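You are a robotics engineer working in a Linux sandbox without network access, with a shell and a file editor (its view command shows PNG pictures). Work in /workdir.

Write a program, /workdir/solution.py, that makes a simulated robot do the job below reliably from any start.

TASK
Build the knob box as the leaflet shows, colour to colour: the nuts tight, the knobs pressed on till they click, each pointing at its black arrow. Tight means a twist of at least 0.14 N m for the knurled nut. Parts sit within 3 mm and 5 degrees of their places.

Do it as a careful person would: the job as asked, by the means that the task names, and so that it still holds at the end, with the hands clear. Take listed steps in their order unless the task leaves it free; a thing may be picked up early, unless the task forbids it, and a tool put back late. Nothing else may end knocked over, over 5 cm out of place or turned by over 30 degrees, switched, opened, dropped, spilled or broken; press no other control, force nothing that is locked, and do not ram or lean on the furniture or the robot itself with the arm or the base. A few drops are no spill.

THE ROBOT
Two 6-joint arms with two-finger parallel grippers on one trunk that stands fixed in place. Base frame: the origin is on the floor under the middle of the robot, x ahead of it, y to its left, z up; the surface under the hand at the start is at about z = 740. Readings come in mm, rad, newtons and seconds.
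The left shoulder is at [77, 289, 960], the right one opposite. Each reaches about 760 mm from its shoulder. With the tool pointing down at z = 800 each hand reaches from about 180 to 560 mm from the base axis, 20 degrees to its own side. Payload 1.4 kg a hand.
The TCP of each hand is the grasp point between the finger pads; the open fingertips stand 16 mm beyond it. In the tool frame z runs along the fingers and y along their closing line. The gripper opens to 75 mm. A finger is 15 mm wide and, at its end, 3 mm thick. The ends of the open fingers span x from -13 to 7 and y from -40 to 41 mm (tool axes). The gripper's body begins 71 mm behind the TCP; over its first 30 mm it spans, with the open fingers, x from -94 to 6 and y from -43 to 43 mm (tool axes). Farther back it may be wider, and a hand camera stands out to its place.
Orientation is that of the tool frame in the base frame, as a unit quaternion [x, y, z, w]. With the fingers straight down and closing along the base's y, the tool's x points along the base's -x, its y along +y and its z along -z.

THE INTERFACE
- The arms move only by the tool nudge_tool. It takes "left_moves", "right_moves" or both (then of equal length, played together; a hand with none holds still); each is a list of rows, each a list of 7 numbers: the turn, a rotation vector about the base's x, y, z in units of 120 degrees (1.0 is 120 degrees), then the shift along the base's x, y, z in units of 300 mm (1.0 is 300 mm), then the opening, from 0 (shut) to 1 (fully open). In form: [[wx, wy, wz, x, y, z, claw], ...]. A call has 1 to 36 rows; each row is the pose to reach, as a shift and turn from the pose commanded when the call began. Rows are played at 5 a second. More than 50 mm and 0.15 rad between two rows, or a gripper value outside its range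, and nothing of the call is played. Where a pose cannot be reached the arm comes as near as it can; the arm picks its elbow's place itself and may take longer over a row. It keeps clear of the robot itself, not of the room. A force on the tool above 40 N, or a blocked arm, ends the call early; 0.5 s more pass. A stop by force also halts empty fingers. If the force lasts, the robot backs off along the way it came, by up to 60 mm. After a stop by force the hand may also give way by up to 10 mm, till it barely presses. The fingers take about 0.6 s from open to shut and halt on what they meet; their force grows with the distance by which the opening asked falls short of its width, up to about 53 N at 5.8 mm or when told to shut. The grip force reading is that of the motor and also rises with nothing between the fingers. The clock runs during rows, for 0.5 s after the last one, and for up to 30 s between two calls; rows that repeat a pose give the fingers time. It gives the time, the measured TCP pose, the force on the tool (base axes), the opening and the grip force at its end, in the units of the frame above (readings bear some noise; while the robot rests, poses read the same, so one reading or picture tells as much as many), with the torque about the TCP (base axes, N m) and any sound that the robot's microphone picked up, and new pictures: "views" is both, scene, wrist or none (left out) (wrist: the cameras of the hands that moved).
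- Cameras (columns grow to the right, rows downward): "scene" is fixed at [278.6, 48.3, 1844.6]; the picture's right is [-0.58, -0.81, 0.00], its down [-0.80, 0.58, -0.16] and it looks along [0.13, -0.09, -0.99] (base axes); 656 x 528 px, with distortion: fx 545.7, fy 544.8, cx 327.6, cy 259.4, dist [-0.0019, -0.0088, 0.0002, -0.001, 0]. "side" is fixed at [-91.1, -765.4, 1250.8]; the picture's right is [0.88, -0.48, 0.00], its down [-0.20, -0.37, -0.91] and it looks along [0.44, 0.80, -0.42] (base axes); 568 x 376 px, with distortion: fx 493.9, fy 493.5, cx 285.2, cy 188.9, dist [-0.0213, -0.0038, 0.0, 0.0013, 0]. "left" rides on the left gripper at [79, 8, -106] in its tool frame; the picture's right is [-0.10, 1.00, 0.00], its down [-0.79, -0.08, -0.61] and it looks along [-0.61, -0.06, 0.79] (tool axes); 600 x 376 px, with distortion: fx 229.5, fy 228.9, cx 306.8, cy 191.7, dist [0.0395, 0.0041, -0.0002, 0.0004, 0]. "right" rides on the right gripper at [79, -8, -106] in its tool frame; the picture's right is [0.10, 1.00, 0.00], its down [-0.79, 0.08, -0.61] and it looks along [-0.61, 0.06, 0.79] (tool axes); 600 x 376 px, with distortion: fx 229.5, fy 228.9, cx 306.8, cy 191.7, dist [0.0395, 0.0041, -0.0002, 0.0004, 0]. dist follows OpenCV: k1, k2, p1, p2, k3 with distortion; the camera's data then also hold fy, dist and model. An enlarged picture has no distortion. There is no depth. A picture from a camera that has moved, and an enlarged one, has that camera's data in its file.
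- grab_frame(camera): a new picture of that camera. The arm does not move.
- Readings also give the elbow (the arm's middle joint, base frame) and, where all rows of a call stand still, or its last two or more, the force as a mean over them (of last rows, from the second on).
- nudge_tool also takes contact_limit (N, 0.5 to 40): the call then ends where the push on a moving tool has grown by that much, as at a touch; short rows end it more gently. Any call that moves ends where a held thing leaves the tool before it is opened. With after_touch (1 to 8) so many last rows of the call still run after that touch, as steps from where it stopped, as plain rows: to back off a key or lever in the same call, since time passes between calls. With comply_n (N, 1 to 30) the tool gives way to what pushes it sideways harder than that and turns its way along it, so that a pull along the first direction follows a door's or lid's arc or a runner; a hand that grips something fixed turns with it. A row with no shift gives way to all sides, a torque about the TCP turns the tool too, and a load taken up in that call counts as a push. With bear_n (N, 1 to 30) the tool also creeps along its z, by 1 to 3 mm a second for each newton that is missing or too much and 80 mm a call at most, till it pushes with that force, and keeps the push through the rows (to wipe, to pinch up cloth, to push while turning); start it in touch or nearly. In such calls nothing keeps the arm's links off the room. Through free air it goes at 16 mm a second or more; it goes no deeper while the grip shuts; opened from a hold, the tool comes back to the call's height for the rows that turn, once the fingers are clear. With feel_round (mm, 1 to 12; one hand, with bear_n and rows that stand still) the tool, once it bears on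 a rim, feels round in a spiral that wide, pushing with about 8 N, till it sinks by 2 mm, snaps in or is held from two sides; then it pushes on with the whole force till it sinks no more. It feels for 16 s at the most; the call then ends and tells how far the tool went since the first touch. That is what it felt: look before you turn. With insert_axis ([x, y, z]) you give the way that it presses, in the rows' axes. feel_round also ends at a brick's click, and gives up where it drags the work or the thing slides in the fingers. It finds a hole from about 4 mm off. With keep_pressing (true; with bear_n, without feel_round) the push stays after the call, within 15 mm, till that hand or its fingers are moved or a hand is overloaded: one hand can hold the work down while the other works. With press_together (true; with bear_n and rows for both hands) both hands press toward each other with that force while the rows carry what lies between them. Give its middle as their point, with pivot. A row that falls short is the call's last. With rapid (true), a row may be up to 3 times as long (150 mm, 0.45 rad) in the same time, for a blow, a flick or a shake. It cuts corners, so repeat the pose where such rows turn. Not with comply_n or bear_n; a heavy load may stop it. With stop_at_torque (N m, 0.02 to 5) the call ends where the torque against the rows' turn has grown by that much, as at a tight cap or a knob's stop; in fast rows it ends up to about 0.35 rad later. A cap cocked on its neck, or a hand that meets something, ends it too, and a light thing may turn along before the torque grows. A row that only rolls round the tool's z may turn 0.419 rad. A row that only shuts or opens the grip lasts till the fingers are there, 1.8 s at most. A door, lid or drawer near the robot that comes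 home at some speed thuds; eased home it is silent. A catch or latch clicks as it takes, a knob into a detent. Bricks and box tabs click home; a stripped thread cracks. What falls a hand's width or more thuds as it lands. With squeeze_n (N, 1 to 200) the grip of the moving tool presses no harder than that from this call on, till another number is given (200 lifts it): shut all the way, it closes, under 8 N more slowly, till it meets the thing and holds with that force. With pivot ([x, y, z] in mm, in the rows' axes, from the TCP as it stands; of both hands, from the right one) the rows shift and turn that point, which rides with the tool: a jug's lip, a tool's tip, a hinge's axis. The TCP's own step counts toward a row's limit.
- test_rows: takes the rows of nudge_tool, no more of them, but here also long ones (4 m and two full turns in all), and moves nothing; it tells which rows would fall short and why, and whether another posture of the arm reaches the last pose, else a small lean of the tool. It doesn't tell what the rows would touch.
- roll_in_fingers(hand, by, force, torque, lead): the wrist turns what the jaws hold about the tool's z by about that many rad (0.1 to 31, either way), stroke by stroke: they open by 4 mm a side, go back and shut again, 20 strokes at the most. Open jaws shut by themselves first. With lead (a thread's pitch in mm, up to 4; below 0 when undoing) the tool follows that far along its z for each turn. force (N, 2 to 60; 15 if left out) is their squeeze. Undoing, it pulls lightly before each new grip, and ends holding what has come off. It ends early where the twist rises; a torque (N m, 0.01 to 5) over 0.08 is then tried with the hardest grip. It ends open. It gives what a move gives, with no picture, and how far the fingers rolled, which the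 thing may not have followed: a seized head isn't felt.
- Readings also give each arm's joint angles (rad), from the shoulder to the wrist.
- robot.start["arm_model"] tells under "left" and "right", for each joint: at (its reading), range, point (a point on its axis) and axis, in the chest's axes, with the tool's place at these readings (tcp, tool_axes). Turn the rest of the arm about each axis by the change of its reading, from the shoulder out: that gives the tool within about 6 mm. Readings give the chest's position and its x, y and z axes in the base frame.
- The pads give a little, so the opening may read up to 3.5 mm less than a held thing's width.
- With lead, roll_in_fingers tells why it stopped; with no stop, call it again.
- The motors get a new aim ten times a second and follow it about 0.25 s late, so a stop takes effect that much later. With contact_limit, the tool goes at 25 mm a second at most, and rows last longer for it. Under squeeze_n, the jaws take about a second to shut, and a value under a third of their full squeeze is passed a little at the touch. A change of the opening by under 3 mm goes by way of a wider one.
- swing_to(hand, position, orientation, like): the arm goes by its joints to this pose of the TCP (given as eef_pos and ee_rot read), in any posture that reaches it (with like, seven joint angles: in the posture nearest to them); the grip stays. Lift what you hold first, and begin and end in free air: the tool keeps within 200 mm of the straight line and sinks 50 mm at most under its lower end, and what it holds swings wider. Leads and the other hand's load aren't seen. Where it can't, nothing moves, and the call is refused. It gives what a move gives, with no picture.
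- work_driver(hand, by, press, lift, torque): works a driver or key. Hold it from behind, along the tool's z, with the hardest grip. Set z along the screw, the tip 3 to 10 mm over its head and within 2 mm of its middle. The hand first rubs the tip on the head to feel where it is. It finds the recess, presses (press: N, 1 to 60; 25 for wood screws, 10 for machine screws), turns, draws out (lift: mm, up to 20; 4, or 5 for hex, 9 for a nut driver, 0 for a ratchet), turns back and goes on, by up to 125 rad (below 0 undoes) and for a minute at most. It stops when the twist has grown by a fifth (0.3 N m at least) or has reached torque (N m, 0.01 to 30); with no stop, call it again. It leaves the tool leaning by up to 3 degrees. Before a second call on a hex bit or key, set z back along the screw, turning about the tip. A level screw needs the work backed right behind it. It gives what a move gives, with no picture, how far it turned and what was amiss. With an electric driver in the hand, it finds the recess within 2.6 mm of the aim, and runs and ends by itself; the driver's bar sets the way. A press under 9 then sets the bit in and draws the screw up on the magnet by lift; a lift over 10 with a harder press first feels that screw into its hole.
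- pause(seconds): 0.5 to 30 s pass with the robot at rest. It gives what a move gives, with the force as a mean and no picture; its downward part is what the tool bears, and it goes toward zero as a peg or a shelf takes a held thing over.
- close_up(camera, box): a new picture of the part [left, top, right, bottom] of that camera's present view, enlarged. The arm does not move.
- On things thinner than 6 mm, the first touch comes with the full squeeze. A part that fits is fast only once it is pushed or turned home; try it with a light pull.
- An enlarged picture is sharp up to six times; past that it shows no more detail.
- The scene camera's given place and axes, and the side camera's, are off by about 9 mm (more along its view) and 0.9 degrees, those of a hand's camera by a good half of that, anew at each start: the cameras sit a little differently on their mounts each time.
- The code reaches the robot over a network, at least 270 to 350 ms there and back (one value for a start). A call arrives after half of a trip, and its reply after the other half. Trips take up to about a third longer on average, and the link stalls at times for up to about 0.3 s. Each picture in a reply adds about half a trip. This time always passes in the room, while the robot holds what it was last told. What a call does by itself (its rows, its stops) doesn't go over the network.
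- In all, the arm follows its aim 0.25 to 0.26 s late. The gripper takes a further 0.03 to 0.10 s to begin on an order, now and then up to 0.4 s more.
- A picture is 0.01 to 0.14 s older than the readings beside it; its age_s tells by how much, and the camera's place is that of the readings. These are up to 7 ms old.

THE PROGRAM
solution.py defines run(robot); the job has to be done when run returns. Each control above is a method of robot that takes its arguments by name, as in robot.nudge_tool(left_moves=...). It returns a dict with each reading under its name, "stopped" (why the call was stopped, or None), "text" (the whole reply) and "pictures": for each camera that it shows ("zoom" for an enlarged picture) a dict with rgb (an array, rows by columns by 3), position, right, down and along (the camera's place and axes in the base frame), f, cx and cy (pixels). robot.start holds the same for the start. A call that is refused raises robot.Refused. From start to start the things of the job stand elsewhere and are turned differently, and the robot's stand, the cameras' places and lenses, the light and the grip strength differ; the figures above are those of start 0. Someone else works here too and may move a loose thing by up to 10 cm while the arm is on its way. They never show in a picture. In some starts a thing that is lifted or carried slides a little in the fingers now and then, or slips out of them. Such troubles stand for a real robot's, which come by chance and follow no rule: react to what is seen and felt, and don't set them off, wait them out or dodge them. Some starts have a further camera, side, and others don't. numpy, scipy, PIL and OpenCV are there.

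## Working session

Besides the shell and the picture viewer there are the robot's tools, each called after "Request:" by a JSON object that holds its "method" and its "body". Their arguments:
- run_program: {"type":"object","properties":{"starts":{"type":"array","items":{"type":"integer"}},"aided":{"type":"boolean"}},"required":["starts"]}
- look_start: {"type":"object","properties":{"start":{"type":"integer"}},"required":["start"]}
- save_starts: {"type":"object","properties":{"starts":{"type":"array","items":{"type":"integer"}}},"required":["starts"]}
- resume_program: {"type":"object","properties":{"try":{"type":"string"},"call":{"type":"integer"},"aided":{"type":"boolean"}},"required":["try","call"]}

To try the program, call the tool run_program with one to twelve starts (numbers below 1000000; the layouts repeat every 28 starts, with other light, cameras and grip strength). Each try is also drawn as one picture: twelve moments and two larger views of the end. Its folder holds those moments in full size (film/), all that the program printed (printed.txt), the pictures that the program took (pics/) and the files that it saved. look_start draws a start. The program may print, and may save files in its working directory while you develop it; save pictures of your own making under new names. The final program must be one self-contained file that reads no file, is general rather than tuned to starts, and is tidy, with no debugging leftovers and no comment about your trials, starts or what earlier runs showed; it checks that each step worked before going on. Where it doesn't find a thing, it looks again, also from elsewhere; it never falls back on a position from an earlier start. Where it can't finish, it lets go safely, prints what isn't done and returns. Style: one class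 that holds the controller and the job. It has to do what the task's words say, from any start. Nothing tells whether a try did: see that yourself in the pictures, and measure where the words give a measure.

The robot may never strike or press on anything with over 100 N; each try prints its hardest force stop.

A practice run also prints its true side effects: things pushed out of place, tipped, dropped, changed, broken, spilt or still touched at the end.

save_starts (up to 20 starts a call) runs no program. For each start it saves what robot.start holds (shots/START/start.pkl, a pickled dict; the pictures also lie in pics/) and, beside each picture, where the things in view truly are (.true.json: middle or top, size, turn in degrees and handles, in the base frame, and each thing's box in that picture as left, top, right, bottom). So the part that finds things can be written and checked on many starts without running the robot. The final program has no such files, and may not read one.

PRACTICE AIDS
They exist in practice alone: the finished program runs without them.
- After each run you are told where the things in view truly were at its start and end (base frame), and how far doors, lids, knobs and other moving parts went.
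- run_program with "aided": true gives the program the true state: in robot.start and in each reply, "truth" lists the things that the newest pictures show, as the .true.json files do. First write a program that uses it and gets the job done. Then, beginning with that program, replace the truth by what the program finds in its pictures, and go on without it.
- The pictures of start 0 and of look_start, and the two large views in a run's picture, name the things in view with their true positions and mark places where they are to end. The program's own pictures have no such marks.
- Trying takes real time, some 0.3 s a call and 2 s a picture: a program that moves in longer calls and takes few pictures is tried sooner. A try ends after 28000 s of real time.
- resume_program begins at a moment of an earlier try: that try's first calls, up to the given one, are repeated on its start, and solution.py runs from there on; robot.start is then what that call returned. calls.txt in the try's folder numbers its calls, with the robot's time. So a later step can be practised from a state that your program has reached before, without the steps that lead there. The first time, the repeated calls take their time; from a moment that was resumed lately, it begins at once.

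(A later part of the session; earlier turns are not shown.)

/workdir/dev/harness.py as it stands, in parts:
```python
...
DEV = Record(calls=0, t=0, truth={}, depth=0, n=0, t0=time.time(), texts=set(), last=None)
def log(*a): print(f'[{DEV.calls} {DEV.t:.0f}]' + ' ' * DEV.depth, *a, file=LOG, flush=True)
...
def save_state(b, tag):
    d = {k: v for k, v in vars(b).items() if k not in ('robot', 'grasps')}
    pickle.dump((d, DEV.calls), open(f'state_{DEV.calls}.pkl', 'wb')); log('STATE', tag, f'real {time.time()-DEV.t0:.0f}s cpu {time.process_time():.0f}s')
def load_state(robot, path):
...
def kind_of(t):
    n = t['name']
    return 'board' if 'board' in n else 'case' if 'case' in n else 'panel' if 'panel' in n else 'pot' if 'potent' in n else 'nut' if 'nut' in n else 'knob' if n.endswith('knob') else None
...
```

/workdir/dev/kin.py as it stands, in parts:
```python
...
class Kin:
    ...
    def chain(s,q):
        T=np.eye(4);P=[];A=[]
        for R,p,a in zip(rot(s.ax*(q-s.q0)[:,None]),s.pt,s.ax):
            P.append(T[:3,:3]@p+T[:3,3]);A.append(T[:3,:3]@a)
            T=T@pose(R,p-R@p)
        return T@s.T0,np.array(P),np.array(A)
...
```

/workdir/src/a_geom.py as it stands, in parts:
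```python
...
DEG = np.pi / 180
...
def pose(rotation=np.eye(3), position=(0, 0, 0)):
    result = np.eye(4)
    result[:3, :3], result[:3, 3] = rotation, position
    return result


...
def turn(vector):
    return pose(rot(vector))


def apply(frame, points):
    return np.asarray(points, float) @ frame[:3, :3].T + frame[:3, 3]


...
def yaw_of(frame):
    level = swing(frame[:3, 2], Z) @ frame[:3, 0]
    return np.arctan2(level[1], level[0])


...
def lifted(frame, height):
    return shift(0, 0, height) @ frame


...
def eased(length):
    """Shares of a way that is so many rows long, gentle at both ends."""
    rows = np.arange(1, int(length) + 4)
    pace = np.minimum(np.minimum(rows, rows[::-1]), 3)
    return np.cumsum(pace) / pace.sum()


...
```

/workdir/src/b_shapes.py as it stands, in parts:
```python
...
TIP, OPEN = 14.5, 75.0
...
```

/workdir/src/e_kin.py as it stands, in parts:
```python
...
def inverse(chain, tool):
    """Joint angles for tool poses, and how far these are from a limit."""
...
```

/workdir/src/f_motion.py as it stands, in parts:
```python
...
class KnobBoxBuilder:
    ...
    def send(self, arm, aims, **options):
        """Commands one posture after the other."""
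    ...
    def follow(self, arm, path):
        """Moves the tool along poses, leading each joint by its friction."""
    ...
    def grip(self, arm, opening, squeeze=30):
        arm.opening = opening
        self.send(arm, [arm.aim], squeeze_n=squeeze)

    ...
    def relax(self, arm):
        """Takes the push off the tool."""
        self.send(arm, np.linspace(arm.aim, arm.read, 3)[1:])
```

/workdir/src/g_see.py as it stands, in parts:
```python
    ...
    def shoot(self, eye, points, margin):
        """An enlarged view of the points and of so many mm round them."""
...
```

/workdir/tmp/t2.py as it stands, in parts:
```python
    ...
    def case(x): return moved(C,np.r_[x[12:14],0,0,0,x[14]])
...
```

```bash
cd /workdir && cat src/f_motion.py src/g_see.py
```

```text
# ------------------------------------------------------ controller and job

CRUISE = TABLE + 72


class KnobBoxBuilder:
    """Controls both arms and builds the box.

    A step that doesn't work raises RuntimeError with what was seen or felt.
    """

    def __init__(self, robot):
        self.robot = robot
        self.random = np.random.default_rng(0)
        self.scene = self.eye_of('scene')
        self.arms = [self.arm_of('left', 1), self.arm_of('right', -1)]
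        self.board = self.part_of('board', board_form())
        self.case = self.part_of('case', case_form())
        self.panel = self.part_of('panel', panel_form())
        self.pots = [self.part_of('pot', pot_form(c), c) for c in COLOURS]
        self.nuts = [self.part_of('nut', nut_form(), c) for c in COLOURS]
        self.knobs = [self.part_of('knob', knob_form(c), c) for c in COLOURS]
        self.parts = [self.case, *self.pots, self.panel, *self.nuts,
                      *self.knobs]
        self.grasps = {kind: grasp_list(kind) for kind in LEVELS}
        self.sightings, self.marks = [], []
        self.heard = ''
        self.note(robot.start)

    def eye_of(self, name, tool=np.eye(4)):
        picture = self.robot.start['pictures'][name]
        axes = np.array([picture[key] for key in ('right', 'down', 'along')])
        mount = inv(tool) @ pose(rot(rotvec(axes.T)), picture['position'])
        return Record(name=name, tool=tool, mount=mount, given=mount,
                      f=picture['f'], width=None,
                      centre=np.array([picture['cx'], picture['cy']]),
                      size=np.array(picture['rgb'].shape[1::-1]))

    def arm_of(self, name, side):
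        start = self.robot.start
        arm = self.eye_of(name, self.reading(start, name))
        arm.nominal = chain_of(start['arm_model'][name],
                               np.array(start['chest position']))
        arm.chain = Record(**vars(arm.nominal))
        arm.aim = inverse(arm.nominal, arm.tool)[0]
        arm.rest = pose(DOWN, (210, 330 * side, TABLE + 220))
        arm.side, arm.opening, arm.load, arm.hold = side, OPEN, None, None
        return arm

    @staticmethod
    def part_of(kind, form, colour=''):
        return Record(kind=kind, colour=colour, form=form, pose=None,
                      seat=np.array([*SEATS.get(colour, (0, 0)), LEVELS.get(kind, 0)]),
                      built=False, name=f'{colour} {kind}'.strip())

    @staticmethod
    def reading(reply, name):
        return pose(Rotation.from_quat(reply[f'{name}_ee_rot']).as_matrix(),
                    reply[f'{name}_eef_pos'])

    def other(self, arm):
        return self.arms[arm.side > 0]

    # ------------------------------------------------------------- motion

    def note(self, reply):
        """Takes over the readings of a reply."""
        for arm in self.arms:
            arm.read = inverse(arm.nominal, self.reading(reply, arm.name))[0]
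            arm.joints = arm.read - PLAY * np.tanh((arm.aim - arm.read) / 0.004)
            arm.tool = forward(arm.chain, arm.joints)
            arm.width = reply[f'{arm.name}_width']
            arm.force = np.array(reply.get(f'{arm.name}_mean force',
                                           reply[f'{arm.name}_ft_force']))
            arm.torque = np.array(reply[f'{arm.name}_ft_torque'])
        self.heard += reply['text']

    def swing(self, arm, joints):
        """Commands a posture outright, so that the command is known."""
        goal = forward(arm.nominal, joints)
        arm.aim = joints
        try:
            self.note(self.robot.swing_to(
                hand=arm.name, position=goal[:3, 3].tolist(),
                orientation=Rotation.from_matrix(
                    goal[:3, :3]).as_quat().tolist()))
        except self.robot.Refused:
            arm.aim = arm.read

    def send(self, arm, aims, **options):
        """Commands one posture after the other."""
        rows = [arm.aim]
        for aim in aims:
            step = gap(*forward(arm.nominal, [aim, rows[-1]]))
            count = int(rows_for(step) / 1.1) + 1
            rows.extend(np.linspace(rows[-1], aim, count + 1)[1:])
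        for first in range(0, len(rows) - 1, 36):
            batch = rows[first:first + 37]
            origin, *tools = forward(arm.nominal, batch)
            steps = np.array([gap(tool, origin) for tool in tools])
            moves = np.c_[steps[:, 3:] / (120 * DEG), steps[:, :3] / 300,
                          np.full(len(steps), arm.opening / OPEN)]
            reply = self.robot.nudge_tool(
                **{f'{arm.name}_moves': moves.tolist()}, **options)
            arm.aim = batch[-1]
            self.note(reply)
            if reply['stopped']:
                self.swing(arm, arm.read)
                raise RuntimeError(reply['stopped'])

    def follow(self, arm, path):
        """Moves the tool along poses, leading each joint by its friction."""
        postures, margins = inverse(arm.chain, np.array(path))
        if margins.min() < -0.03:
            raise RuntimeError(f'the way is out of the {arm.name} reach')
        lead, aims = arm.aim - arm.joints, []
        for last, joints in zip([arm.joints, *postures], postures):
            share = 1 - np.exp(-((joints - last) / 0.001) ** 2)
            lead += share * (np.sign(joints - last) * (FRICTION + PLAY) - lead)
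            aims.append(joints + lead)
        self.send(arm, aims)

    def nudge(self, arm, *steps):
        """Moves the command by small steps, each counted from where it is."""
        aim = forward(arm.chain, arm.aim)
        path = np.array([moved(aim, np.r_[step, 0, 0, 0][:6]) for step in steps])
        self.send(arm, inverse(arm.chain, path)[0])

    def grip(self, arm, opening, squeeze=30):
        arm.opening = opening
        self.send(arm, [arm.aim], squeeze_n=squeeze)

    def raised(self, arm, tool):
        """The tool's pose, lifted till hand and load clear all parts."""
        skin = hand_skin(OPEN)
        if arm.load:
            skin = np.vstack([skin, apply(arm.hold, arm.load.form.skin)])
        return lifted(tool, max(CRUISE - apply(tool, skin)[:, 2].min(), 0))

    def travel(self, arm, goal, opening=None):
        """Takes the tool over the top of everything to the goal."""
        start, end = self.raised(arm, arm.tool), self.raised(arm, goal)
        path = []
        if not is_near(start, arm.tool, 6, 1):
            path = straight(arm.tool, start)
            if opening not in (None, arm.opening):
                self.follow(arm, path)
                path = []
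        a, b = inverse(arm.chain, np.array([start, end]))[0]
        marks = forward(arm.chain, np.linspace(a, b, 7))
        length = 6 * max(map(rows_for, map(gap, marks[1:], marks)))
        path += [self.raised(arm, forward(arm.chain, a + share * (b - a)))
                 for share in eased(length)]
        if not is_near(end, goal, 0.1, 1):
            path += straight(end, goal)
        arm.opening = opening or arm.opening
        self.follow(arm, path)
        if np.abs(arm.aim - arm.read).max() > 0.045:
            self.swing(arm, arm.aim)

    def park(self, *arms):
        for arm in arms:
            if not is_near(arm.tool, arm.rest, 40, 12):
                self.travel(arm, arm.rest)

    def lower(self, arm, goal, entry=0.0, beyond=0.0, strain=5.0):
        """Steps down to the goal, steering sideways by the readings.

        The steps are short from a little over the height `entry` on. The
        tool goes up to `beyond` mm past the goal, and stops once it is held
        up by `strain` mm. Gives the tool's height over the goal.
        """
        level = arm.tool[2, 3]
        while arm.tool[2, 3] - level < strain:
            miss = gap(goal, arm.tool)
            if miss[2] > beyond - 1.5:
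                break
            step = np.clip(miss * (0.8, 0.8, 0, 0.4, 0.4, 0.6), -4, 4)
            step[2] = -np.clip((-miss[2] - entry) / 3.5, 3, 8)
            level += step[2]
            self.nudge(arm, step)
        return arm.tool[2, 3] - goal[2, 3]

    def relax(self, arm):
        """Takes the push off the tool."""
        self.send(arm, np.linspace(arm.aim, arm.read, 3)[1:])

    # ------------------------------------------------------------- seeing

    def shoot(self, eye, points, margin):
        """An enlarged view of the points and of so many mm round them."""
        wide = Record(camera=eye.tool @ eye.mount, f=eye.f, centre=eye.centre)
        pad = margin * (wide.camera[:3, 0] + wide.camera[:3, 1])
        low = np.clip(project(wide, points - pad).min(axis=0), 0, eye.size)
        high = np.clip(project(wide, points + pad).max(axis=0), 0, eye.size)
        half = np.clip(((high - low) / eye.size).max(), 1 / 6, 1) * eye.size / 2
        middle = np.clip((low + high) / 2, half, eye.size - half)
        box = np.round(np.r_[middle - half, middle + half]).astype(int)
        reply = self.robot.close_up(camera=eye.name, box=box.tolist())
        view = view_of(reply['pictures']['zoom'], wide.camera)
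        if eye is not self.scene:
            view.hidden = np.zeros(view.size[::-1], np.uint8)
            for side in (-1, 1):
                corners = apply(eye.tool, finger_outline(eye.width, side))
                hull = cv2.convexHull(project(view, corners).astype(np.int32))
                cv2.fillConvexPoly(view.hidden, hull, 255)
                cv2.polylines(view.hidden, [hull], True, 255, 9)
        return view

    def covers(self, part):
        """The other parts that may hide some of this one."""
        return [(p.form, p.pose) for p in self.parts
                if p is not part and p.pose is not None
                and norm(p.pose[:3, 3] - part.pose[:3, 3])
                < p.form.reach + part.form.reach + 40]

    def scattered(self, part, distance, angle, count):
        """The part's pose, and random poses round it."""
        steps = self.random.normal(size=(count, 6))
        steps *= np.repeat([distance, angle * DEG], 3)
        return [part.pose] + [moved(part.pose, step) for step in steps]

    # -------------------------------------------------------- calibration

    def add_sighting(self, eye, mark, found):
        """Keeps a fit for the calibration; mark None means the fingers."""
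        spread = inv(found.weight) + np.diag([0.02] * 3 + [1e-6] * 3)
        joints = None
        if eye is not self.scene:
            joints = eye.joints
            if mark is not None:
                sway = jacobian_of(eye.chain, joints, found.pose[:3, 3])
                spread += 0.002 ** 2 * sway @ sway.T
        self.sightings.append(Record(
            eye=eye, joints=joints, mark=mark,
            seen=inv(eye.tool @ eye.mount) @ found.pose,
            weight=inv(np.linalg.cholesky(spread))))

    def adjust(self):
        """Finds the joints' offsets and the cameras' places that explain
        all sightings. The marks are level things of known height."""
        eyes = [*self.arms, self.scene]
        spreads = np.array(
            [[2.3 * DEG] * 6] * 2 + [[3.5] * 3 + [0.35 * DEG] * 3] * 2
            + [[10] * 3 + [0.7 * DEG] * 3]
            + [[50, 50, 0.3, 0.002, 0.002, 0.2]] * len(self.marks))

        def misses(values):
            steps = values.reshape(-1, 6) * spreads
            for arm, step in zip(self.arms, steps):
                arm.chain.at = arm.nominal.at - step
                arm.tool = forward(arm.chain, arm.joints)
            for eye, step in zip(eyes, steps[2:]):
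                eye.mount = moved(eye.given, step)
            for mark, step in zip(self.marks, steps[5:]):
                mark.pose = moved(mark.given, step)
            result = [values]
            for s in self.sightings:
                tool = (s.eye.tool if s.joints is None
                        else forward(s.eye.chain, s.joints))
                miss = s.weight @ gap(tool @ s.eye.mount @ s.seen,
                                      s.mark.pose if s.mark else tool)
                s.miss = norm(miss)
                result.append(miss / (1 + (s.miss / 5) ** 2) ** 0.25)
            return np.concatenate(result)

        misses(least_squares(misses, np.zeros(spreads.size), method='lm',
                             ftol=1e-3).x)

    def vantages(self, arm, point, distances):
        """Postures, in free air, in which the hand's camera sees a point."""
        count = 1500
        lean, side, roll, distance = self.random.uniform(
            (-15 * DEG, -30 * DEG, -100 * DEG, distances[0]),
            (55 * DEG, 30 * DEG, 100 * DEG, distances[1]), (count, 4)).T
        way = point - arm.chain.foot
        tools = np.tile(np.eye(4), (count, 1, 1))
        tools[:, :3, :3] = (
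            rot(Z * np.arctan2(way[1], way[0])) @ DOWN @ rot(np.outer(-lean, Y))
            @ rot(np.outer(side, X)) @ rot(np.outer(roll, Z)))
        sight = tools[:, :3, :3] @ rot(-Y * 15 * DEG) @ Z
        tools[:, :3, 3] = (point - distance[:, None] * sight
                           - tools[:, :3, :3] @ arm.mount[:3, 3])
        postures, margins = inverse(arm.chain, tools)
        return postures[(margins > 0.2) & (sight[:, 2] < -0.6)
                        & self.has_room(arm, tools, CRUISE + 20)]

    def has_room(self, arm, tools, lowest):
        """Whether the hand stays over a height and within the work area."""
        corners = hand_corners(40)
        x, y, z = np.moveaxis(tools[..., :3, :3] @ corners.T
                              + tools[..., :3, 3:], -2, 0)
        middle = self.board.pose[:3, 3]
        return ((z.min(axis=-1) > lowest)
                & ((x > 140) & (x < middle[0] + 190) & (y * arm.side > -260)
                   & (np.abs(y - middle[1]) < 530)).all(axis=-1))

    def sight_fingers(self, arm):
        form = fingers_form(arm.width)
        view = self.shoot(arm, apply(arm.tool, form.edges[:, :3]), 4)
        view.hidden = None
        guesses = [pose(position=depth * view.camera[:3, 2]) @ arm.tool
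                   for depth in (0, -5, 5, -10, 10)]
        found = find(view, form, guesses, 12, slack=(5, 0.004))
        if found.score > 0.7:
            self.add_sighting(arm, None, found)
        return found.score > 0.7

    def calibrate(self, part, count):
        """Shows a level part to each hand's camera in several postures."""
        mark = Record(given=part.pose, pose=part.pose)
        self.marks.append(mark)
        for arm in self.arms:
            self.park(self.other(arm))
            postures = self.vantages(arm, part.pose[:3, 3], (240, 330))
            for _ in range(count):
                own = [s for s in self.sightings if s.eye is arm]
                used = [s.joints for s in own if s.mark is mark]
                apart = norm(postures[:, None] - (used or [postures.mean(0)]),
                             axis=2).min(axis=1)
                choice = apart.argmax() if used else apart.argmin()
                self.travel(arm, forward(arm.chain, postures[choice]), 40)
                postures = postures[norm(postures - postures[choice],
                                         axis=1) > 0.2]
                if sum(s.mark is None for s in own) < 2:
                    self.sight_fingers(arm)
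                doubt = 1 / (1 + 0.4 * sum(s.mark is not None for s in own))
                view = self.shoot(arm, apply(part.pose, part.form.skin),
                                  45 * doubt)
                found = find(view, part.form, self.scattered(
                    part, 12 * doubt, 3 * doubt, int(60 * doubt)), 60 * doubt,
                    self.covers(part), (25, 0.12))
                if is_good(found):
                    self.add_sighting(arm, mark, found)
                    self.adjust()
                    part.pose = mark.pose
```

```bash
cd /workdir && cat src/h_plan.py src/i_job.py
```

```text
    # ----------------------------------------------------------- planning

    def seat_of(self, part):
        """Where a part belongs, as the case stands now."""
        return self.case.pose @ shift(*part.seat)

    def floor(self, points, border=0):
        """The height of the table or the board under each point."""
        local = np.abs(apply(inv(self.board.pose), points)[..., :2])
        inside = (local < self.board.form.high[0, :2] + border).all(axis=-1)
        return np.where(inside, BOARD_TOP, TABLE)

    def hover_of(self, part, frame):
        """How far a part in that pose is over the floor."""
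        skin = apply(frame, part.form.skin)
        return (skin[:, 2] - self.floor(skin)).min()

    def room_round(self, points, ignored=()):
        """The least distance from the points to any part."""
        return min(distance_to(p.form, p.pose, points) for p in self.parts
                   if p.pose is not None and not any(p is q for q in ignored))

    def reach_costs(self, part, frames):
        """What it costs to hold a part so: by its pose, arm and grasp."""
        grasps = self.grasps[part.kind]
        tools = np.array(frames)[:, None] @ np.array([g.tool for g in grasps])
        lean = np.arccos(np.clip(-tools[..., 2, 2], -1, 1))
        base = np.array([g.cost for g in grasps]) + (lean / 0.6) ** 2
        lowest = (tools[..., 2, :3] @ hand_corners(grasps[0].opening).T
                  + tools[..., 2, 3:]).min(axis=-1)
        feet = [[apply(f, part.form.skin)[:, 2].min()] for f in frames]
        base[lowest - feet < -10 * (part.kind == 'panel')] += 40
        costs = []
        for arm in self.arms:
            joints, margin = inverse(arm.chain, tools)
            margin = np.minimum(margin, inverse(arm.chain, lifted(tools, 70))[1])
            cost = (base + 0.2 / np.clip(margin, 0.01, 0.5)
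                    + (joints[..., 5] / 2) ** 2 + (joints[..., 0] / 2) ** 2)
            costs.append(np.where(
                (margin > 0.06) & self.has_room(arm, tools, 0), cost, np.inf))
        return np.stack(costs, axis=1)

    def crowd_costs(self, part, frame, costs):
        """Those costs, with what the hand would come near at that pose."""
        hover = np.clip(self.hover_of(part, frame), -6, 3)
        near = [(p.form, p.pose) for p in self.parts
                if p is not part and p.pose is not None
                and norm(p.pose[:3, 3] - frame[:3, 3]) < p.form.reach + 200]
        for index in np.flatnonzero(np.isfinite(costs).any(axis=0)):
            grasp = self.grasps[part.kind][index]
            skin = apply(frame @ grasp.tool, hand_skin(grasp.opening))
            room = 0
            if ((skin[:, 2] - self.floor(skin)).min() > hover
                    and distance_to(part.form, frame, skin) > 0.8):
                room = min([40] + [distance_to(*n, skin) for n in near])
            costs[:, index] += 40 / room ** 2 if room > 1 else np.inf
        return costs

    def free_places(self, part, attitude, wish, count):
        """Level, free places for a part, the nearest to a wish first."""
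        grid = np.array(list(product(range(-100, 101, 20), range(-160, 161, 20))))
        places = []
        for offset in sorted(grid, key=norm):
            frame = pose(attitude, (*(wish + offset), 0))
            frame = lifted(frame, -self.hover_of(part, frame))
            skin = apply(frame, part.form.skin)
            if (self.floor(skin, 20).max() == self.floor(skin, -20).min()
                    and skin[:, 0].min() > 190
                    and self.room_round(skin, [part]) > 35):
                places.append(frame)
                if len(places) == count:
                    break
        return places

    def stages_for(self, part):
        """Poses in which a part can be put down to be gripped anew."""
        attitudes = [np.eye(3)]
        if tilt_of(part.pose) > 135 * DEG:
            attitudes += [rot(X * np.pi / 2) @ rot(Z * spin * np.pi / 2)
                          for spin in range(4)]
        if tilt_of(part.pose) > 70 * DEG:
            attitudes.append(part.pose[:3, :3])
        spins = [turn(Z * yaw * DEG) for yaw in range(0, 360, 30)]
        if part is self.case:
            return [place for spin in spins for place in self.free_places(
                part, spin[:3, :3], np.array([300, 0]), 1)]
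        if part is self.panel:
            return []
        stages = [place @ spin @ pose(attitude) for y in (-220, 220)
                  for place in self.free_places(part, np.eye(3),
                                                np.array([330, y]), 1)
                  for spin in spins for attitude in attitudes]
        return [lifted(s, -self.hover_of(part, s)) for s in stages]

    def plan(self, part, goals, favourite=None):
        """The first move on the cheapest way of a part to one of the goals.

        The way may lead over stages, where the part is gripped anew.
        """
        frames = [*goals, *self.stages_for(part)]
        costs = self.reach_costs(part, frames)
        grasps = self.grasps[part.kind]
        low, high = LEANS[part.kind]
        barred = [not (low <= g.lean <= high and g.tool[2, 2] < 0)
                  for g in grasps]
        for goal, cost in zip(goals, costs):
            cost[:, barred] = np.inf
            self.crowd_costs(part, lifted(goal, 8 * (part.kind in ('nut', 'panel'))), cost)
        costs = costs.reshape(len(frames), -1)
        rest = np.where(np.arange(len(frames)) < len(goals), 0, np.inf)
        for _ in range(4):
            onward = (costs + rest[:, None]).min(axis=0)
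            rest = np.minimum(rest, (costs + onward).min(axis=1) + 4)
        total = onward + self.crowd_costs(
            part, part.pose, self.reach_costs(part, [part.pose])[0]).ravel()
        if favourite:
            total[favourite.index] -= 1.5
        index = total.argmin()
        if np.isinf(total[index]):
            raise RuntimeError(f'no hand can get at the {part.name}')
        stop = (costs[:, index] + rest).argmin()
        return Record(index=index, arm=self.arms[index // len(grasps)],
                      grasp=grasps[index % len(grasps)], goal=frames[stop],
                      final=stop < len(goals))

    # ----------------------------------------------------------- handling

    def look(self, eye, part, search=12):
        """Finds a part that rests near where it is thought to be."""
        view = self.shoot(eye, apply(part.pose, part.form.skin), search + 4)
        covers = self.covers(part)
        found = find(view, part.form, self.scattered(part, 2, 1, 4), search,
                     covers)
        if not is_good(found):
            return False
        part.pose = found.pose
        return True

    def look_at_box(self, eye, part):
        """Finds the box anew, as seen round the place of a part."""
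        view = self.shoot(eye, apply(self.seat_of(part), part.form.skin),
                          15 if part is self.panel else 60)
        found = find(view, self.case.form, self.scattered(self.case, 2, 0.7, 4),
                     15, self.covers(self.case))
        if not is_good(found):
            raise RuntimeError('the box is not where it was')
        self.case.pose = found.pose
        return view

    def add_to_box(self, part):
        """From now on the part counts as a piece of the case's shape."""
        part.built, part.pose = True, None
        self.case.form = joined([self.case.form, part.form],
                                [np.zeros(3), part.seat])

    def check_hold(self, arm, eye):
        """Finds how the part in a hand sits between the fingers."""
        part = arm.load
        part.pose = arm.tool @ arm.hold
        if not self.look(eye, part, 8):
            raise RuntimeError(f'the {part.name} is not seen in the fingers')
        arm.hold = inv(arm.tool) @ part.pose

    def pick(self, part, goals):
        """Picks a part up so that it can get to one of the goals."""
        move = None
        for _ in range(5):
            looked, move = move, self.plan(part, goals, move)
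            arm, tool = move.arm, part.pose @ move.grasp.tool
            if looked and is_near(arm.tool, lifted(tool, 45), 12, 12):
                break
            self.park(self.other(arm))
            self.travel(arm, lifted(tool, 45), max(move.grasp.opening, 45))
            if not self.look(arm, part):
                raise RuntimeError(f'the {part.name} is not where it was')
        arm.opening = move.grasp.opening
        self.follow(arm, straight(arm.tool, lifted(tool, 35))
                    + straight(lifted(tool, 35), tool))
        self.lower(arm, tool, beyond=8 * (part.kind == 'nut'), strain=2.5)
        self.grip(arm, 0)
        if abs(arm.width - move.grasp.width + 1) > 3.5:
            raise RuntimeError(f'the fingers shut to {arm.width} mm '
                               f'on the {part.name}')
        arm.load, arm.hold = part, inv(arm.tool) @ part.pose
        return move

    def let_go(self, arm):
        """Opens the fingers a little and takes them away upward."""
        self.relax(arm)
        if arm.load:
            arm.load.pose = arm.tool @ arm.hold
        self.grip(arm, min(arm.width + 18, OPEN))
        arm.load = None
        self.follow(arm, straight(arm.tool, lifted(arm.tool, 40)))

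    def put_down(self, arm, frame):
        part = arm.load
        self.travel(arm, lifted(frame, 25) @ inv(arm.hold))
        self.check_hold(arm, arm)
        goal = frame @ inv(arm.hold)
        self.follow(arm, straight(arm.tool, lifted(goal, 3)))
        self.lower(arm, goal, beyond=15, strain=3.5)
        self.let_go(arm)
        part.pose = frame

    def offer(self, arm, drop):
        """Brings the load over its place, so many mm up. Gives the pose in
        which the tool will have it in place."""
        part = arm.load

        def goal():
            seat = self.seat_of(part)
            if part.kind == 'nut':
                seat = seat @ turn(Z * spin)
            return seat @ inv(arm.hold)

        spin = yaw_of(inv(self.seat_of(part)) @ arm.goal)
        if part is self.panel:
            eye = self.other(arm)
            self.watch(eye, lifted(goal(), drop + 22))
            self.look_at_box(eye, part)
            self.travel(arm, lifted(goal(), drop + 22))
            self.check_hold(arm, eye)
        else:
            self.travel(arm, lifted(goal(), drop + 22))
            self.check_hold(arm, arm)
            self.look_at_box(arm, part)
        return goal()

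    def watch(self, arm, worker):
        """Turns a hand's camera on the box, clear of the other's tool."""
        point = self.case.pose[:3, 3] + (0, 50 * arm.side, 35)
        postures = self.vantages(arm, point, (280, 360))
        corners = hand_corners(OPEN)
        rooms = [norm(apply(tool, corners)[:, None] - apply(worker, corners),
                      axis=2).min() for tool in forward(arm.chain, postures)]
        merit = np.minimum(rooms, 110) - 30 * np.abs(postures[:, 5])
        self.travel(arm, forward(arm.chain, postures[merit.argmax()]), OPEN)
```

```bash
cd /workdir && cat dev/harness.py dev/common.py dev/x1.py dev/x2.py dev/x3.py build.sh lg ed.py; ./lg 014 220 | tail -60
```

```text
# ------------------------------------------------------------ dev harness
import pickle, time, os, sys, traceback
np.set_printoptions(precision=1, suppress=True, linewidth=200)
cv2.setNumThreads(1)
LOG = open('log.txt', 'w')
DEV = Record(calls=0, t=0, truth={}, depth=0, n=0, t0=time.time(), texts=set(), last=None)
def log(*a): print(f'[{DEV.calls} {DEV.t:.0f}]' + ' ' * DEV.depth, *a, file=LOG, flush=True)
def P6(T): return f'{T[:3,3]} yaw{yaw_of(T)/DEG:.1f} tilt{tilt_of(T)/DEG:.1f}'
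def G6(a, b): return gap(a, b) / [1, 1, 1, DEG, DEG, DEG]
class Spy:
    def __init__(s, robot):
        s._r = robot; s.start = robot.start; s.Refused = robot.Refused
        s.take(robot.start)
    def take(s, r):
        DEV.t = r.get('t', DEV.t)
        if r.get('truth'): DEV.truth = r['truth']
        DEV.last = r
    def __getattr__(s, name):
        def call(**k):
            try: r = getattr(s._r, name)(**k)
            except s.Refused as e:
                log('REFUSED', name, e); DEV.calls += 1; raise
            DEV.calls += 1; s.take(r)
            if name not in ('close_up', 'grab_frame'):
                notes = [l for l in r['text'].split('\n') if l and not l.startswith(('left_', 'right_', 't:', 'chest', 'left joints', 'right joints', 'truth'))]
                if notes: log('NOTE', name, str(notes)[:500])
            return r
        return call
def overlay(view, form, T, covers, name):
    im = view.rgb.copy()
    e = edges_from(form, apply(inv(T), view.camera[:3, 3])); Pts = apply(T, e[:, :3])
    for u in project(view, Pts[in_sight(view, Pts, [(form, T), *covers])]):
        cv2.circle(im, (int(u[0] * 8), int(u[1] * 8)), 6, (255, 0, 255), -1, cv2.LINE_AA, 3)
    os.makedirs('ov', exist_ok=True); cv2.imwrite(f'ov/{name}.jpg', im[..., ::-1])
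_find = find
def find(view, form, guesses, search, covers=(), *a, **k):
    t = time.process_time(); r = _find(view, form, guesses, search, covers, *a, **k); DEV.n += 1
    name = f'{DEV.calls:04d}_{DEV.n:03d}'
    b = DEV.b; who = {id(p.form): p.name for p in [b.board, *b.parts]}
    log(f'find {name} {who.get(id(form))} s{r.score:.2f} m{r.match:.2f} n{r.count} d', G6(r.pose, guesses[0]), P6(r.pose), f'{time.process_time()-t:.1f}s')
    overlay(view, form, r.pose, covers, name)
    pickle.dump(dict(png=cv2.imencode('.png', view.rgb)[1], camera=view.camera, f=view.f, centre=view.centre, hidden=None if view.hidden is None else cv2.imencode('.png', view.hidden)[1],
        who=who.get(id(form)), guesses=guesses, search=search, covers=[(who.get(id(f)), T) for f, T in covers], a=a, k=k, built=[p.name for p in b.parts[1:] if p.built], pose=r.pose, score=r.score, match=r.match, truth=DEV.truth), open(f'ov/{name}.pkl', 'wb'))
    return r
def trace(name, after=None, quiet=False):
    f = getattr(KnobBoxBuilder, name)
    def g(self, *a, **k):
        args = ' '.join(x.name if hasattr(x, 'name') else f'{x:.4g}' if isinstance(x, (int, float)) else '' for x in a)
        if not quiet: log(name, args)
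        DEV.depth += 1
        try: r = f(self, *a, **k)
        except RuntimeError as e:
            if not getattr(e, 'told', 0): log('ERR', name, e); e.told = 1
            raise
        finally: DEV.depth -= 1
        if after: after(self, r, *a, **k)
        return r
    setattr(KnobBoxBuilder, name, g)
def save_state(b, tag):
    d = {k: v for k, v in vars(b).items() if k not in ('robot', 'grasps')}
    pickle.dump((d, DEV.calls), open(f'state_{DEV.calls}.pkl', 'wb')); log('STATE', tag, f'real {time.time()-DEV.t0:.0f}s cpu {time.process_time():.0f}s')
def load_state(robot, path):
    b = DEV.b = KnobBoxBuilder.__new__(KnobBoxBuilder); d, DEV.calls = pickle.load(open(path, 'rb'))
    vars(b).update(d); b.robot = Spy(robot); b.grasps = {kind: grasp_list(kind) for kind in LEVELS}
    for p in b.parts:
        f = globals()[p.kind + '_form']; p.form = f(p.colour) if p.kind in ('pot', 'knob') else f()
        p.seat = b.part_of(p.kind, p.form, p.colour).seat
    for p in b.parts[1:]:
        if p.built: b.add_to_box(p)
    log('resumed at t', robot.start.get('t'))
    return b
trace('adjust', lambda b, r: log('adjust %.1f max %.1f' % (b.sightings[-1].miss, max(s.miss for s in b.sightings))), True)
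trace('plan', lambda b, r, part, *a: log('plan', part.name, r.arm.name, 'lean', r.grasp.lean, 'idx', r.index, 'final', r.final, P6(r.goal)), True)
trace('travel', lambda b, r, arm, goal, *a: log('travel', arm.name, goal[:3, 3], 'miss', G6(goal, arm.tool)), True)
trace('grip', lambda b, r, arm, *a, **k: log('grip', arm.name, a, arm.width, 'F', arm.force), True)
_lower = KnobBoxBuilder.lower
def lower(self, arm, goal, *a, **k):
    DEV.goal = goal; DEV.steps = [str(G6(arm.tool, goal)[:3])]
    try: return _lower(self, arm, goal, *a, **k)
    finally:
        log('lower', ' '.join(DEV.steps), 'rot', G6(goal, arm.tool)[3:]); DEV.goal = None
KnobBoxBuilder.lower = lower; DEV.goal = None
trace('nudge', lambda b, r, arm, *a: DEV.steps.append('(%.1f %.1f z%.1f F%.0f)' % (*G6(arm.tool, DEV.goal)[:3], arm.force[2])) if DEV.goal is not None else 0, True)
for _n in ('pick', 'put_down', 'offer', 'calibrate'): trace(_n)
def kind_of(t):
    n = t['name']
    return 'board' if 'board' in n else 'case' if 'case' in n else 'panel' if 'panel' in n else 'pot' if 'potent' in n else 'nut' if 'nut' in n else 'knob' if n.endswith('knob') else None
def truth_poses(t):
    mid = {'board': [0, 0, 8.5], 'case': [0, 0, 11.5], 'panel': [0, 0, 1.5], 'pot': [0, -4.5, 20], 'nut': [0, 0, 4], 'knob': [0, 0, 9]}[kind_of(t)]
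    out = []
    for a in (np.arange(0, 360, 15) * DEG if t['tilt'] else [0]):
        z = np.array([np.sin(t['tilt'] * DEG) * np.cos(a), np.sin(t['tilt'] * DEG) * np.sin(a), np.cos(t['tilt'] * DEG)])
        for R in ([swing(Z, z) @ rot(Z * t['yaw'] * DEG)] if t['tilt'] < 60 else [swing(Z, z) @ rot(Z * b) for b in np.arange(12) * 30 * DEG]):
            out.append(pose(R, np.array(t['centre']) - R @ mid))
    return out
def tell_truth(*kinds):
    for t in DEV.truth:
        if kind_of(t) in kinds and (kind_of(t) in ('case', 'panel') or norm(np.array(t['centre']) - DEV.b.case.pose[:3, 3]) < 110): log('TRUE', {k: v for k, v in t.items() if k not in ('box', 'size')})

def true_survey(b):
    for arm in b.arms: b.swing(arm, inverse(arm.chain, arm.rest)[0])
    view = b.shoot(b.scene, np.array([(x, y, TABLE) for x in (150, 800) for y in (-600, 600)]), 0)
    tr = DEV.truth + [t for t in b.robot.start['truth'] if 'board' in t['name']]; nuts = iter(b.nuts); G = {}
    for t in sorted(tr, key=lambda t: -t['centre'][1]):
        k = kind_of(t)
        if not k: continue
        p = next(nuts) if k == 'nut' else [p for p in [b.board, *b.parts] if p.kind == k and t['name'].startswith(p.colour)][0]
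        G[p.name] = truth_poses(t); p.pose = G[p.name][0]
    b.board.pose[2, 3] = TABLE; b.panel.pose[2, 3] = RAIL_TOP
    mark = Record(given=b.board.pose, pose=b.board.pose); b.marks.append(mark)
    b.add_sighting(b.scene, mark, find(view, b.board.form, b.scattered(b.board, 10, .7, 20), 50, slack=(30, .03))); b.adjust()
    return G, mark
def calibrate(b, part, n, z):
    b.park(*b.arms)
    view = b.shoot(b.scene, apply(part.pose, part.form.skin), 25)
    found = find(view, part.form, b.scattered(part, 5, .7, 10), 30)
    part.pose = levelled(found.pose); part.pose[:3, 3] = at_height(view, project(view, found.pose[:3, 3]), z)
    b.add_sighting(b.scene, None, found); s = b.sightings.pop()
    b.calibrate(part, n); s.mark = b.marks[-1]; b.sightings.append(s); b.adjust(); part.pose = s.mark.pose
def bring(b, part, goals):
    while True:
        move = b.pick(part, goals); move.arm.goal = move.goal
        if move.final: return move.arm
        b.put_down(move.arm, move.goal)

def true_survey(b):
    for arm in b.arms: b.swing(arm, inverse(arm.chain, arm.rest)[0])
    view = b.shoot(b.scene, np.array([(x, y, TABLE) for x in (150, 800) for y in (-600, 600)]), 0)
    tr = DEV.truth + [t for t in b.robot.start['truth'] if 'board' in t['name']]; nuts = iter(b.nuts); G = {}
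    for t in sorted(tr, key=lambda t: -t['centre'][1]):
        k = kind_of(t)
        if not k: continue
        p = next(nuts) if k == 'nut' else [p for p in [b.board, *b.parts] if p.kind == k and t['name'].startswith(p.colour)][0]
        G[p.name] = truth_poses(t); p.pose = G[p.name][0]
    b.board.pose[2, 3] = TABLE; b.panel.pose[2, 3] = RAIL_TOP
    mark = Record(given=b.board.pose, pose=b.board.pose); b.marks.append(mark)
    b.add_sighting(b.scene, mark, find(view, b.board.form, b.scattered(b.board, 10, .7, 20), 50, slack=(30, .03))); b.adjust()
    return G, mark
def calibrate(b, part, n, z):
    b.park(*b.arms)
    view = b.shoot(b.scene, apply(part.pose, part.form.skin), 25)
    found = find(view, part.form, b.scattered(part, 5, .7, 10), 30)
    part.pose = levelled(found.pose); part.pose[:3, 3] = at_height(view, project(view, found.pose[:3, 3]), z)
    b.add_sighting(b.scene, None, found); s = b.sightings.pop()
    b.calibrate(part, n); s.mark = b.marks[-1]; b.sightings.append(s); b.adjust(); part.pose = s.mark.pose
def bring(b, part, goals):
    while True:
        move = b.pick(part, goals); move.arm.goal = move.goal
        if move.final: return move.arm
        b.put_down(move.arm, move.goal)
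def run(robot):
    b = DEV.b = KnobBoxBuilder(Spy(robot))
    try:
        G, mark = true_survey(b)
        calibrate(b, b.panel, 4, RAIL_TOP); calibrate(b, b.case, 4, TABLE); b.board.pose = mark.pose; b.case.built = True
        log('board', P6(b.board.pose), 'case', P6(b.case.pose), 'panel', P6(b.panel.pose), [G6(e.mount, e.given) for e in [*b.arms, b.scene]])
        b.park(*b.arms)
        for p in b.parts:
            if len(G[p.name]) > 1:
                view = b.shoot(b.scene, p.pose[None, :3, 3], 30); r = find(view, p.form, G[p.name], 15, slack=(3, .2)); p.pose = r.pose
        b.grip(b.arms[0], 45); save_state(b, 'calibrated')
        for p in b.pots:
            arm = bring(b, p, [b.seat_of(p)])
            goal = b.offer(arm, 8)
            b.lower(arm, goal, beyond=8, strain=7); b.let_go(arm)
            b.look_at_box(arm, p); b.look(arm, p); log('SEAT', G6(p.pose, b.seat_of(p))); p.built = True
            tell_truth('case'); b.grip(arm, 45); save_state(b, p.name)
    except Exception: log(traceback.format_exc())
def run(robot):
    b = load_state(robot, '/workdir/runs/011_start3/state_75.pkl')
    C = levelled(b.board.pose) @ inv(pose(rot(-Z*90*DEG), (555, -35, 740)))
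    for p in b.parts:
        if not p.built and p is not b.panel and tilt_of(p.pose) < .1: p.pose = C @ p.pose
    try:
        for p in b.pots[1:]:
            arm = bring(b, p, [b.seat_of(p)])
            goal = b.offer(arm, 6)
            b.lower(arm, goal, 6, beyond=8, strain=5); b.let_go(arm)
            b.look_at_box(arm, p); b.look(arm, p); log('SEAT', G6(p.pose, b.seat_of(p))); p.built = True
            tell_truth('case'); b.grip(arm, 45); save_state(b, p.name)
        p = b.panel
        arm = bring(b, p, [b.seat_of(p)]); eye = b.other(arm)
        goal = b.offer(arm, 26)
        b.lower(arm, goal, 26, beyond=3, strain=7); b.look(eye, p, 50); log('SEAT', G6(p.pose, b.seat_of(p))); b.let_go(arm)
        p.pose = b.seat_of(p); b.look(eye, p); log('SEAT', G6(p.pose, b.seat_of(p))); p.built = True
        tell_truth('case', 'panel', 'pot'); b.park(eye); save_state(b, p.name)
    except Exception: log(traceback.format_exc())
def run(robot):
    b = load_state(robot, '/workdir/runs/012_start3/state_175.pkl')
    try:
        p = b.nuts[1]
        arm = bring(b, p, [b.seat_of(p) @ turn(Z * a * 60 * DEG) for a in range(6)])
        goal = b.offer(arm, 23)
        b.lower(arm, goal, 23, beyond=3, strain=7)
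        b.check_hold(arm, arm); b.look_at_box(arm, p); log('SEAT', G6(p.pose, b.seat_of(p)), arm.read); tell_truth('nut', 'case'); b.grip(arm, 0); save_state(b, 'nut on')
        for i in range(5):
            r = b.robot.roll_in_fingers(hand=arm.name, by=6.3, force=20, torque=0.2, lead=1.5); b.note(r)
            log('rolled', r.get('fingers rolled'), r.get('strokes'), arm.width, 'tool', G6(arm.tool, goal), arm.force, arm.torque)
            b.look(arm, p); b.look_at_box(arm, p); log('SEAT', G6(p.pose, b.seat_of(p))); tell_truth('nut', 'case')
    except Exception: log(traceback.format_exc())
#!/bin/sh
cat src/*.py "$@" > solution.py && python3 -c "import ast;ast.parse(open('solution.py').read())" && wc -l solution.py
#!/bin/sh
# lg RUN [cols]
cat runs/$1*/log.txt | sed 's/  */ /g; s/\[ /[/g; s/ \]/]/g' | cut -c1-${2:-260}
def sub(path, *pairs):
    s = open('/workdir/' + path).read()
    for a, b in zip(pairs[::2], pairs[1::2]):
        assert s.count(a) == 1, (path, s.count(a), a)
        s = s.replace(a, b)
    open('/workdir/' + path, 'w').write(s)
def method(path, name, text):
    """Replaces (or with text '' removes) a def by name."""
    import re
    s = open('/workdir/' + path).read()
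    m = re.search(r'^( *)def ' + name + r'\(', s, re.M); assert m, name
    ind = len(m.group(1)); e = re.compile(r'\n+(?= {0,%d}\S)' % ind).search(s, m.end())
    end = e.start() + 1 if e else len(s)
    if not text and e: end = e.end()
    open('/workdir/' + path, 'w').write(s[:m.start()] + text.lstrip('\n') + s[end:])
[175 351] resumed at t 351.4
[175 351] pick yellow nut 
[175 351] plan yellow nut left lean 0 idx 341 final True [334.9 9.3 762.3] yaw-29.1 tilt0.6
[176 356] travel right [210. -330. 960.] miss [0.1 0. -2.1 0.1 0.2 -0.1]
[177 360] travel left [439.2 215.1 810.4] miss [-0.9 0.6 0.5 0.2 -0.1 0.1]
[178 360] find 0178_001 yellow nut s0.71 m0.95 n156 d [-4.1 1.8 -2.9 -0.5 0.4 1.8] [435.1 217. 746.1] yaw35.8 tilt0.7 0.1s
[178 360] plan yellow nut left lean 0 idx 341 final True [334.9 9.3 762.3] yaw-29.1 tilt0.6
[181 365] lower [1.1 1.9 -0.2] (1.2 2.0 z-1.5 F2) (0.8 0.7 z-1.8 F6) rot [0.1 0.1 -0.]
[182 367] grip left (0,) 19.5 F [-0.6 0.8 3.8]
[182 367] offer left 23
[183 372] travel left [338.2 9.4 821.9] miss [0.6 3.3 0.2 0.8 -1. 0.2]
[184 372] find 0184_002 yellow nut s0.64 m0.90 n109 d [3.1 1.4 -0.2 -0. -0.1 1.5] [337.1 7.2 807.] yaw-27.8 tilt1.9 0.1s
[185 372] find 0185_003 case s0.82 m0.92 n478 d [1.3 -3.6 4.6 -0.8 -0.2 -0.2] [333.3 -22.4 741.1] yaw-89.3 tilt1.0 0.4s
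[198 387] lower [1.2 1.2 40.5] (-0.9 2.4 z32.4 F0) (-0.8 0.4 z31.4 F0) (-1.0 -0.9 z27.5 F0) (-0.9 -1.2 z26.2 F1) (-0.7 -0.8 z22.9 F1) (0.6 -0.1 z19.3 F0) (0.1 -0.7 z16.9 F1) (-1.0 0.1 z13.8 F0) (-0.1 -0.4 z10.4 F1) (0.2 
[199 387] find 0199_004 yellow nut s0.54 m0.80 n87 d [-0.1 0.5 0.4 0.9 0.6 0.9] [335.6 6.3 773.8] yaw-28.6 tilt1.2 0.1s
[200 387] find 0200_005 case s0.80 m0.84 n474 d [-0.1 -0.5 -0.4 0.4 -0.6 -0.1] [333.2 -22.9 740.6] yaw-89.5 tilt0.5 0.4s
[200 387] SEAT [-0.3 1. 7.4 1.4 1. 60.9] [0.9 0.8 1.4 0.8 1.6 -0.5]
[200 387] TRUE {'name': 'knob box case', 'centre': [342.0, -25.0, 752.0], 'yaw': -90.0, 'tilt': 0, 'foot_top_z': [740.0, 763.0]}
[200 387] TRUE {'name': 'knurled nut', 'centre': [345.0, 2.0, 776.0], 'yaw': -35.0, 'tilt': 1, 'foot_top_z': [772.0, 780.0]}
[201 390] grip left (0,) 19.5 F [-1. 1.2 5.]
[201 390] STATE nut on real 62s cpu 3s
[202 448] NOTE roll_in_fingers ['fingers rolled: 1.065', 'strokes: 3', 'stopped: the twist at the wrist rose to the torque asked for']
[202 448] rolled 1.065 3 74.7 tool [-3.7 -2.5 -0.7 -0. 0.7 -12.8] [-1.5 2.4 0.2] [-0. -0. 0.]
[203 448] find 0203_006 yellow nut s0.56 m0.84 n127 d [0.6 -0.3 -1.1 -0.2 0.1 -1.] [336.2 6.1 772.8] yaw-29.6 tilt1.2 0.1s
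[204 448] find 0204_007 case s0.84 m0.90 n665 d [-2.7 0.4 0.8 -0.2 2.1 -3.] [330.5 -22.5 741.5] yaw-92.4 tilt2.2 0.5s
[204 448] SEAT [0.6 0.4 5.8 2.7 -0.7 62.8]
[204 448] TRUE {'name': 'knob box case', 'centre': [342.0, -25.0, 752.0], 'yaw': -93.0, 'tilt': 0, 'foot_top_z': [740.0, 763.0]}
[204 448] TRUE {'name': 'knurled nut', 'centre': [347.0, 3.0, 776.0], 'yaw': -95.0, 'tilt': 0, 'foot_top_z': [772.0, 780.0]}
[205 463] NOTE roll_in_fingers ['fingers rolled: 0.0', 'strokes: 2', 'stopped: the twist at the wrist rose to the torque asked for']
[205 463] rolled 0.0 2 73.2 tool [-3. -2.8 0.1 -0.3 0.3 -16.4] [-0.9 1.4 0.] [-0. -0. 0.1]
[206 463] find 0206_008 yellow nut s0.48 m0.87 n123 d [-0.9 -2.8 -2.4 2.1 2.1 -0.] [335.3 3.3 770.4] yaw-29.6 tilt4.1 0.1s
[207 463] find 0207_009 case s0.80 m0.91 n682 d [0.4 0.1 0.8 0.1 -1.4 -1.] [330.9 -22.5 742.3] yaw-93.5 tilt0.8 0.5s
[207 463] SEAT [0.3 0.5 4.8 1.8 0.5 63.9]
[207 463] TRUE {'name': 'knob box case', 'centre': [342.0, -25.0, 752.0], 'yaw': -93.0, 'tilt': 0, 'foot_top_z': [740.0, 763.0]}
[207 463] TRUE {'name': 'knurled nut', 'centre': [347.0, 3.0, 776.0], 'yaw': -95.0, 'tilt': 0, 'foot_top_z': [772.0, 780.0]}
[208 477] NOTE roll_in_fingers ['fingers rolled: 0.0', 'strokes: 2', 'stopped: the twist at the wrist rose to the torque asked for']
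[208 477] rolled 0.0 2 73.5 tool [-2.8 -3.8 0.1 -1.2 -0.3 -18.] [-0.5 0.4 0.1] [-0. 0. 0.]
[209 477] find 0209_010 yellow nut s0.50 m0.85 n118 d [-0.4 -3.5 -2.9 1.9 1.1 0.4] [335.8 2.6 769.9] yaw-29.1 tilt3.2 0.1s
[210 477] find 0210_011 case s0.82 m0.91 n680 d [0.2 -0.3 -0.1 -0.1 -0. -0.4] [331.1 -22.7 742.2] yaw-93.9 tilt0.9 0.5s
[210 477] SEAT [-0.5 -2.7 2.1 4.2 0.4 64.7]
[210 477] TRUE {'name': 'knob box case', 'centre': [342.0, -25.0, 752.0], 'yaw': -93.0, 'tilt': 0, 'foot_top_z': [740.0, 763.0]}
[210 477] TRUE {'name': 'knurled nut', 'centre': [347.0, 3.0, 776.0], 'yaw': -96.0, 'tilt': 0, 'foot_top_z': [772.0, 780.0]}
[211 501] NOTE roll_in_fingers ['fingers rolled: 0.0', 'strokes: 1', 'stopped: the grip shut on nothing']
[211 501] rolled 0.0 1 20.1 tool [0.1 -4.1 2.9 -1.3 -1.4 -18.5] [1.3 -1.4 1.9] [0.1 0. 0.]
[212 501] find 0212_012 yellow nut s0.50 m0.89 n75 d [0.8 -0.8 -2.2 -1.8 1.2 -0.6] [336.5 1.8 767.7] yaw-29.8 tilt3.4 0.1s
[213 501] find 0213_013 case s0.83 m0.75 n400 d [1.1 0.8 -0.4 0. 0. -0.2] [332.2 -22. 741.7] yaw-94.0 tilt0.9 0.5s
[213 501] SEAT [-1.7 -3.4 2.5 4.2 0.3 64.9]
[213 501] TRUE {'name': 'knob box case', 'centre': [342.0, -25.0, 752.0], 'yaw': -94.0, 'tilt': 0, 'foot_top_z': [740.0, 763.0]}
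[213 501] TRUE {'name': 'knurled nut', 'centre': [348.0, 3.0, 776.0], 'yaw': -94.0, 'tilt': 0, 'foot_top_z': [772.0, 780.0]}
[214 569] NOTE roll_in_fingers ['fingers rolled: 3.299', 'strokes: 3']
[214 569] rolled 3.299 3 74.7 tool [7.7 -9. 4.3 0.2 -4.9 -90.1] [-0.1 0.6 2.] [-0.1 -0. 0.]
[215 569] find 0215_014 yellow nut s0.54 m0.83 n128 d [0.8 2.4 1. -3.2 -3.3 -0.] [336.6 5. 770.9] yaw-29.1 tilt1.4 0.1s
[216 569] find 0216_015 case s0.81 m0.79 n568 d [0.2 -1.2 0.4 -0. 0. 0.2] [332.4 -23.1 742.1] yaw-93.8 tilt0.9 0.4s
[216 569] SEAT [-0.9 0.2 3.2 -0.5 -0.8 64.7]
[216 569] TRUE {'name': 'knob box case', 'centre': [342.0, -25.0, 752.0], 'yaw': -94.0, 'tilt': 0, 'foot_top_z': [740.0, 763.0]}
[216 569] TRUE {'name': 'knurled nut', 'centre': [347.0, 3.0, 775.0], 'yaw': 82.0, 'tilt': 0, 'foot_top_z': [771.0, 779.0]}
```

```bash
cd /workdir && cat > dev/x4.py <<'EOF'
def run(robot):
    b = load_state(robot, '/workdir/runs/014_start3/state_201.pkl')
    data = []
    try:
        p = b.nuts[1]; arm = b.arms[0]
        axis = pose(position=apply(arm.tool, [0, 0, TIP]))
        base = inv(axis) @ arm.tool
        def tool(a, dz=0): return lifted(axis @ turn(Z * a) @ base, dz)
        A = np.arange(-200, 200, 5) * DEG
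        J, M = inverse(arm.chain, np.array([tool(a) for a in A]))
        log([(int(a / DEG), round(m, 2)) for a, m in zip(A, M) if m > 0], arm.chain.wrist)
        def tell(tag, pic=True):
            b.send(arm, [arm.aim] * 2)
            data.append((arm.aim, arm.read, arm.force, arm.torque))
            s = ''
            if pic:
                b.shoot(arm, axis[None, :3, 3], 60)
                for t in DEV.truth:
                    if kind_of(t) in ('case', 'nut') and norm(np.array(t['centre']) - b.case.pose[:3, 3]) < 110: s += f" {t['centre']} y{t['yaw']} t{t['tilt']}"
            log(tag, apply(inv(axis) @ arm.tool, [0, 0, TIP]), 'yaw %.0f' % (yaw_of(arm.tool @ inv(base)) / DEG), 'w', arm.width, 'F', arm.force, 'T', arm.torque * 1000, 'lag', (arm.aim - arm.read) * 1000, s)
        ok = (M > 0.1) & (np.abs(J[:, 5] - arm.joints[5]) < np.abs(A) * 1.4 + .3) & (np.abs(np.abs(J[:, 5] - arm.joints[5]) - np.abs(A)) < .6)
        lo, hi = A[ok].min(), A[ok].max(); log(lo / DEG, hi / DEG)
        tell('start'); now = 0; dz = 0
        for stroke in range(4):
            b.grip(arm, 30)
            b.follow(arm, [tool(now + s * (hi - now), dz) for s in eased(abs(hi - now) / .13)]); tell('back')
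            b.grip(arm, 0, 15); tell('shut', False)
            b.follow(arm, [tool(hi, dz - 4), tool(hi, dz - 8)]); tell('press', False)
            marks = np.linspace(hi, lo, 5)
            for a0, a1 in zip(marks, marks[1:]):
                b.follow(arm, [tool(a0 + s * (a1 - a0), dz - 8) for s in eased(abs(a1 - a0) / .13)]); tell('turn')
            now = lo; dz = apply(inv(axis) @ arm.tool, [0, 0, TIP])[2]
            b.relax(arm); tell('relax', False)
        save_state(b, 'end')
    except Exception: log(traceback.format_exc())
    pickle.dump((data, arm.nominal), open('wr.pkl', 'wb'))
EOF
./build.sh dev/harness.py dev/common.py dev/x4.py
```

```text
1468 solution.py
```

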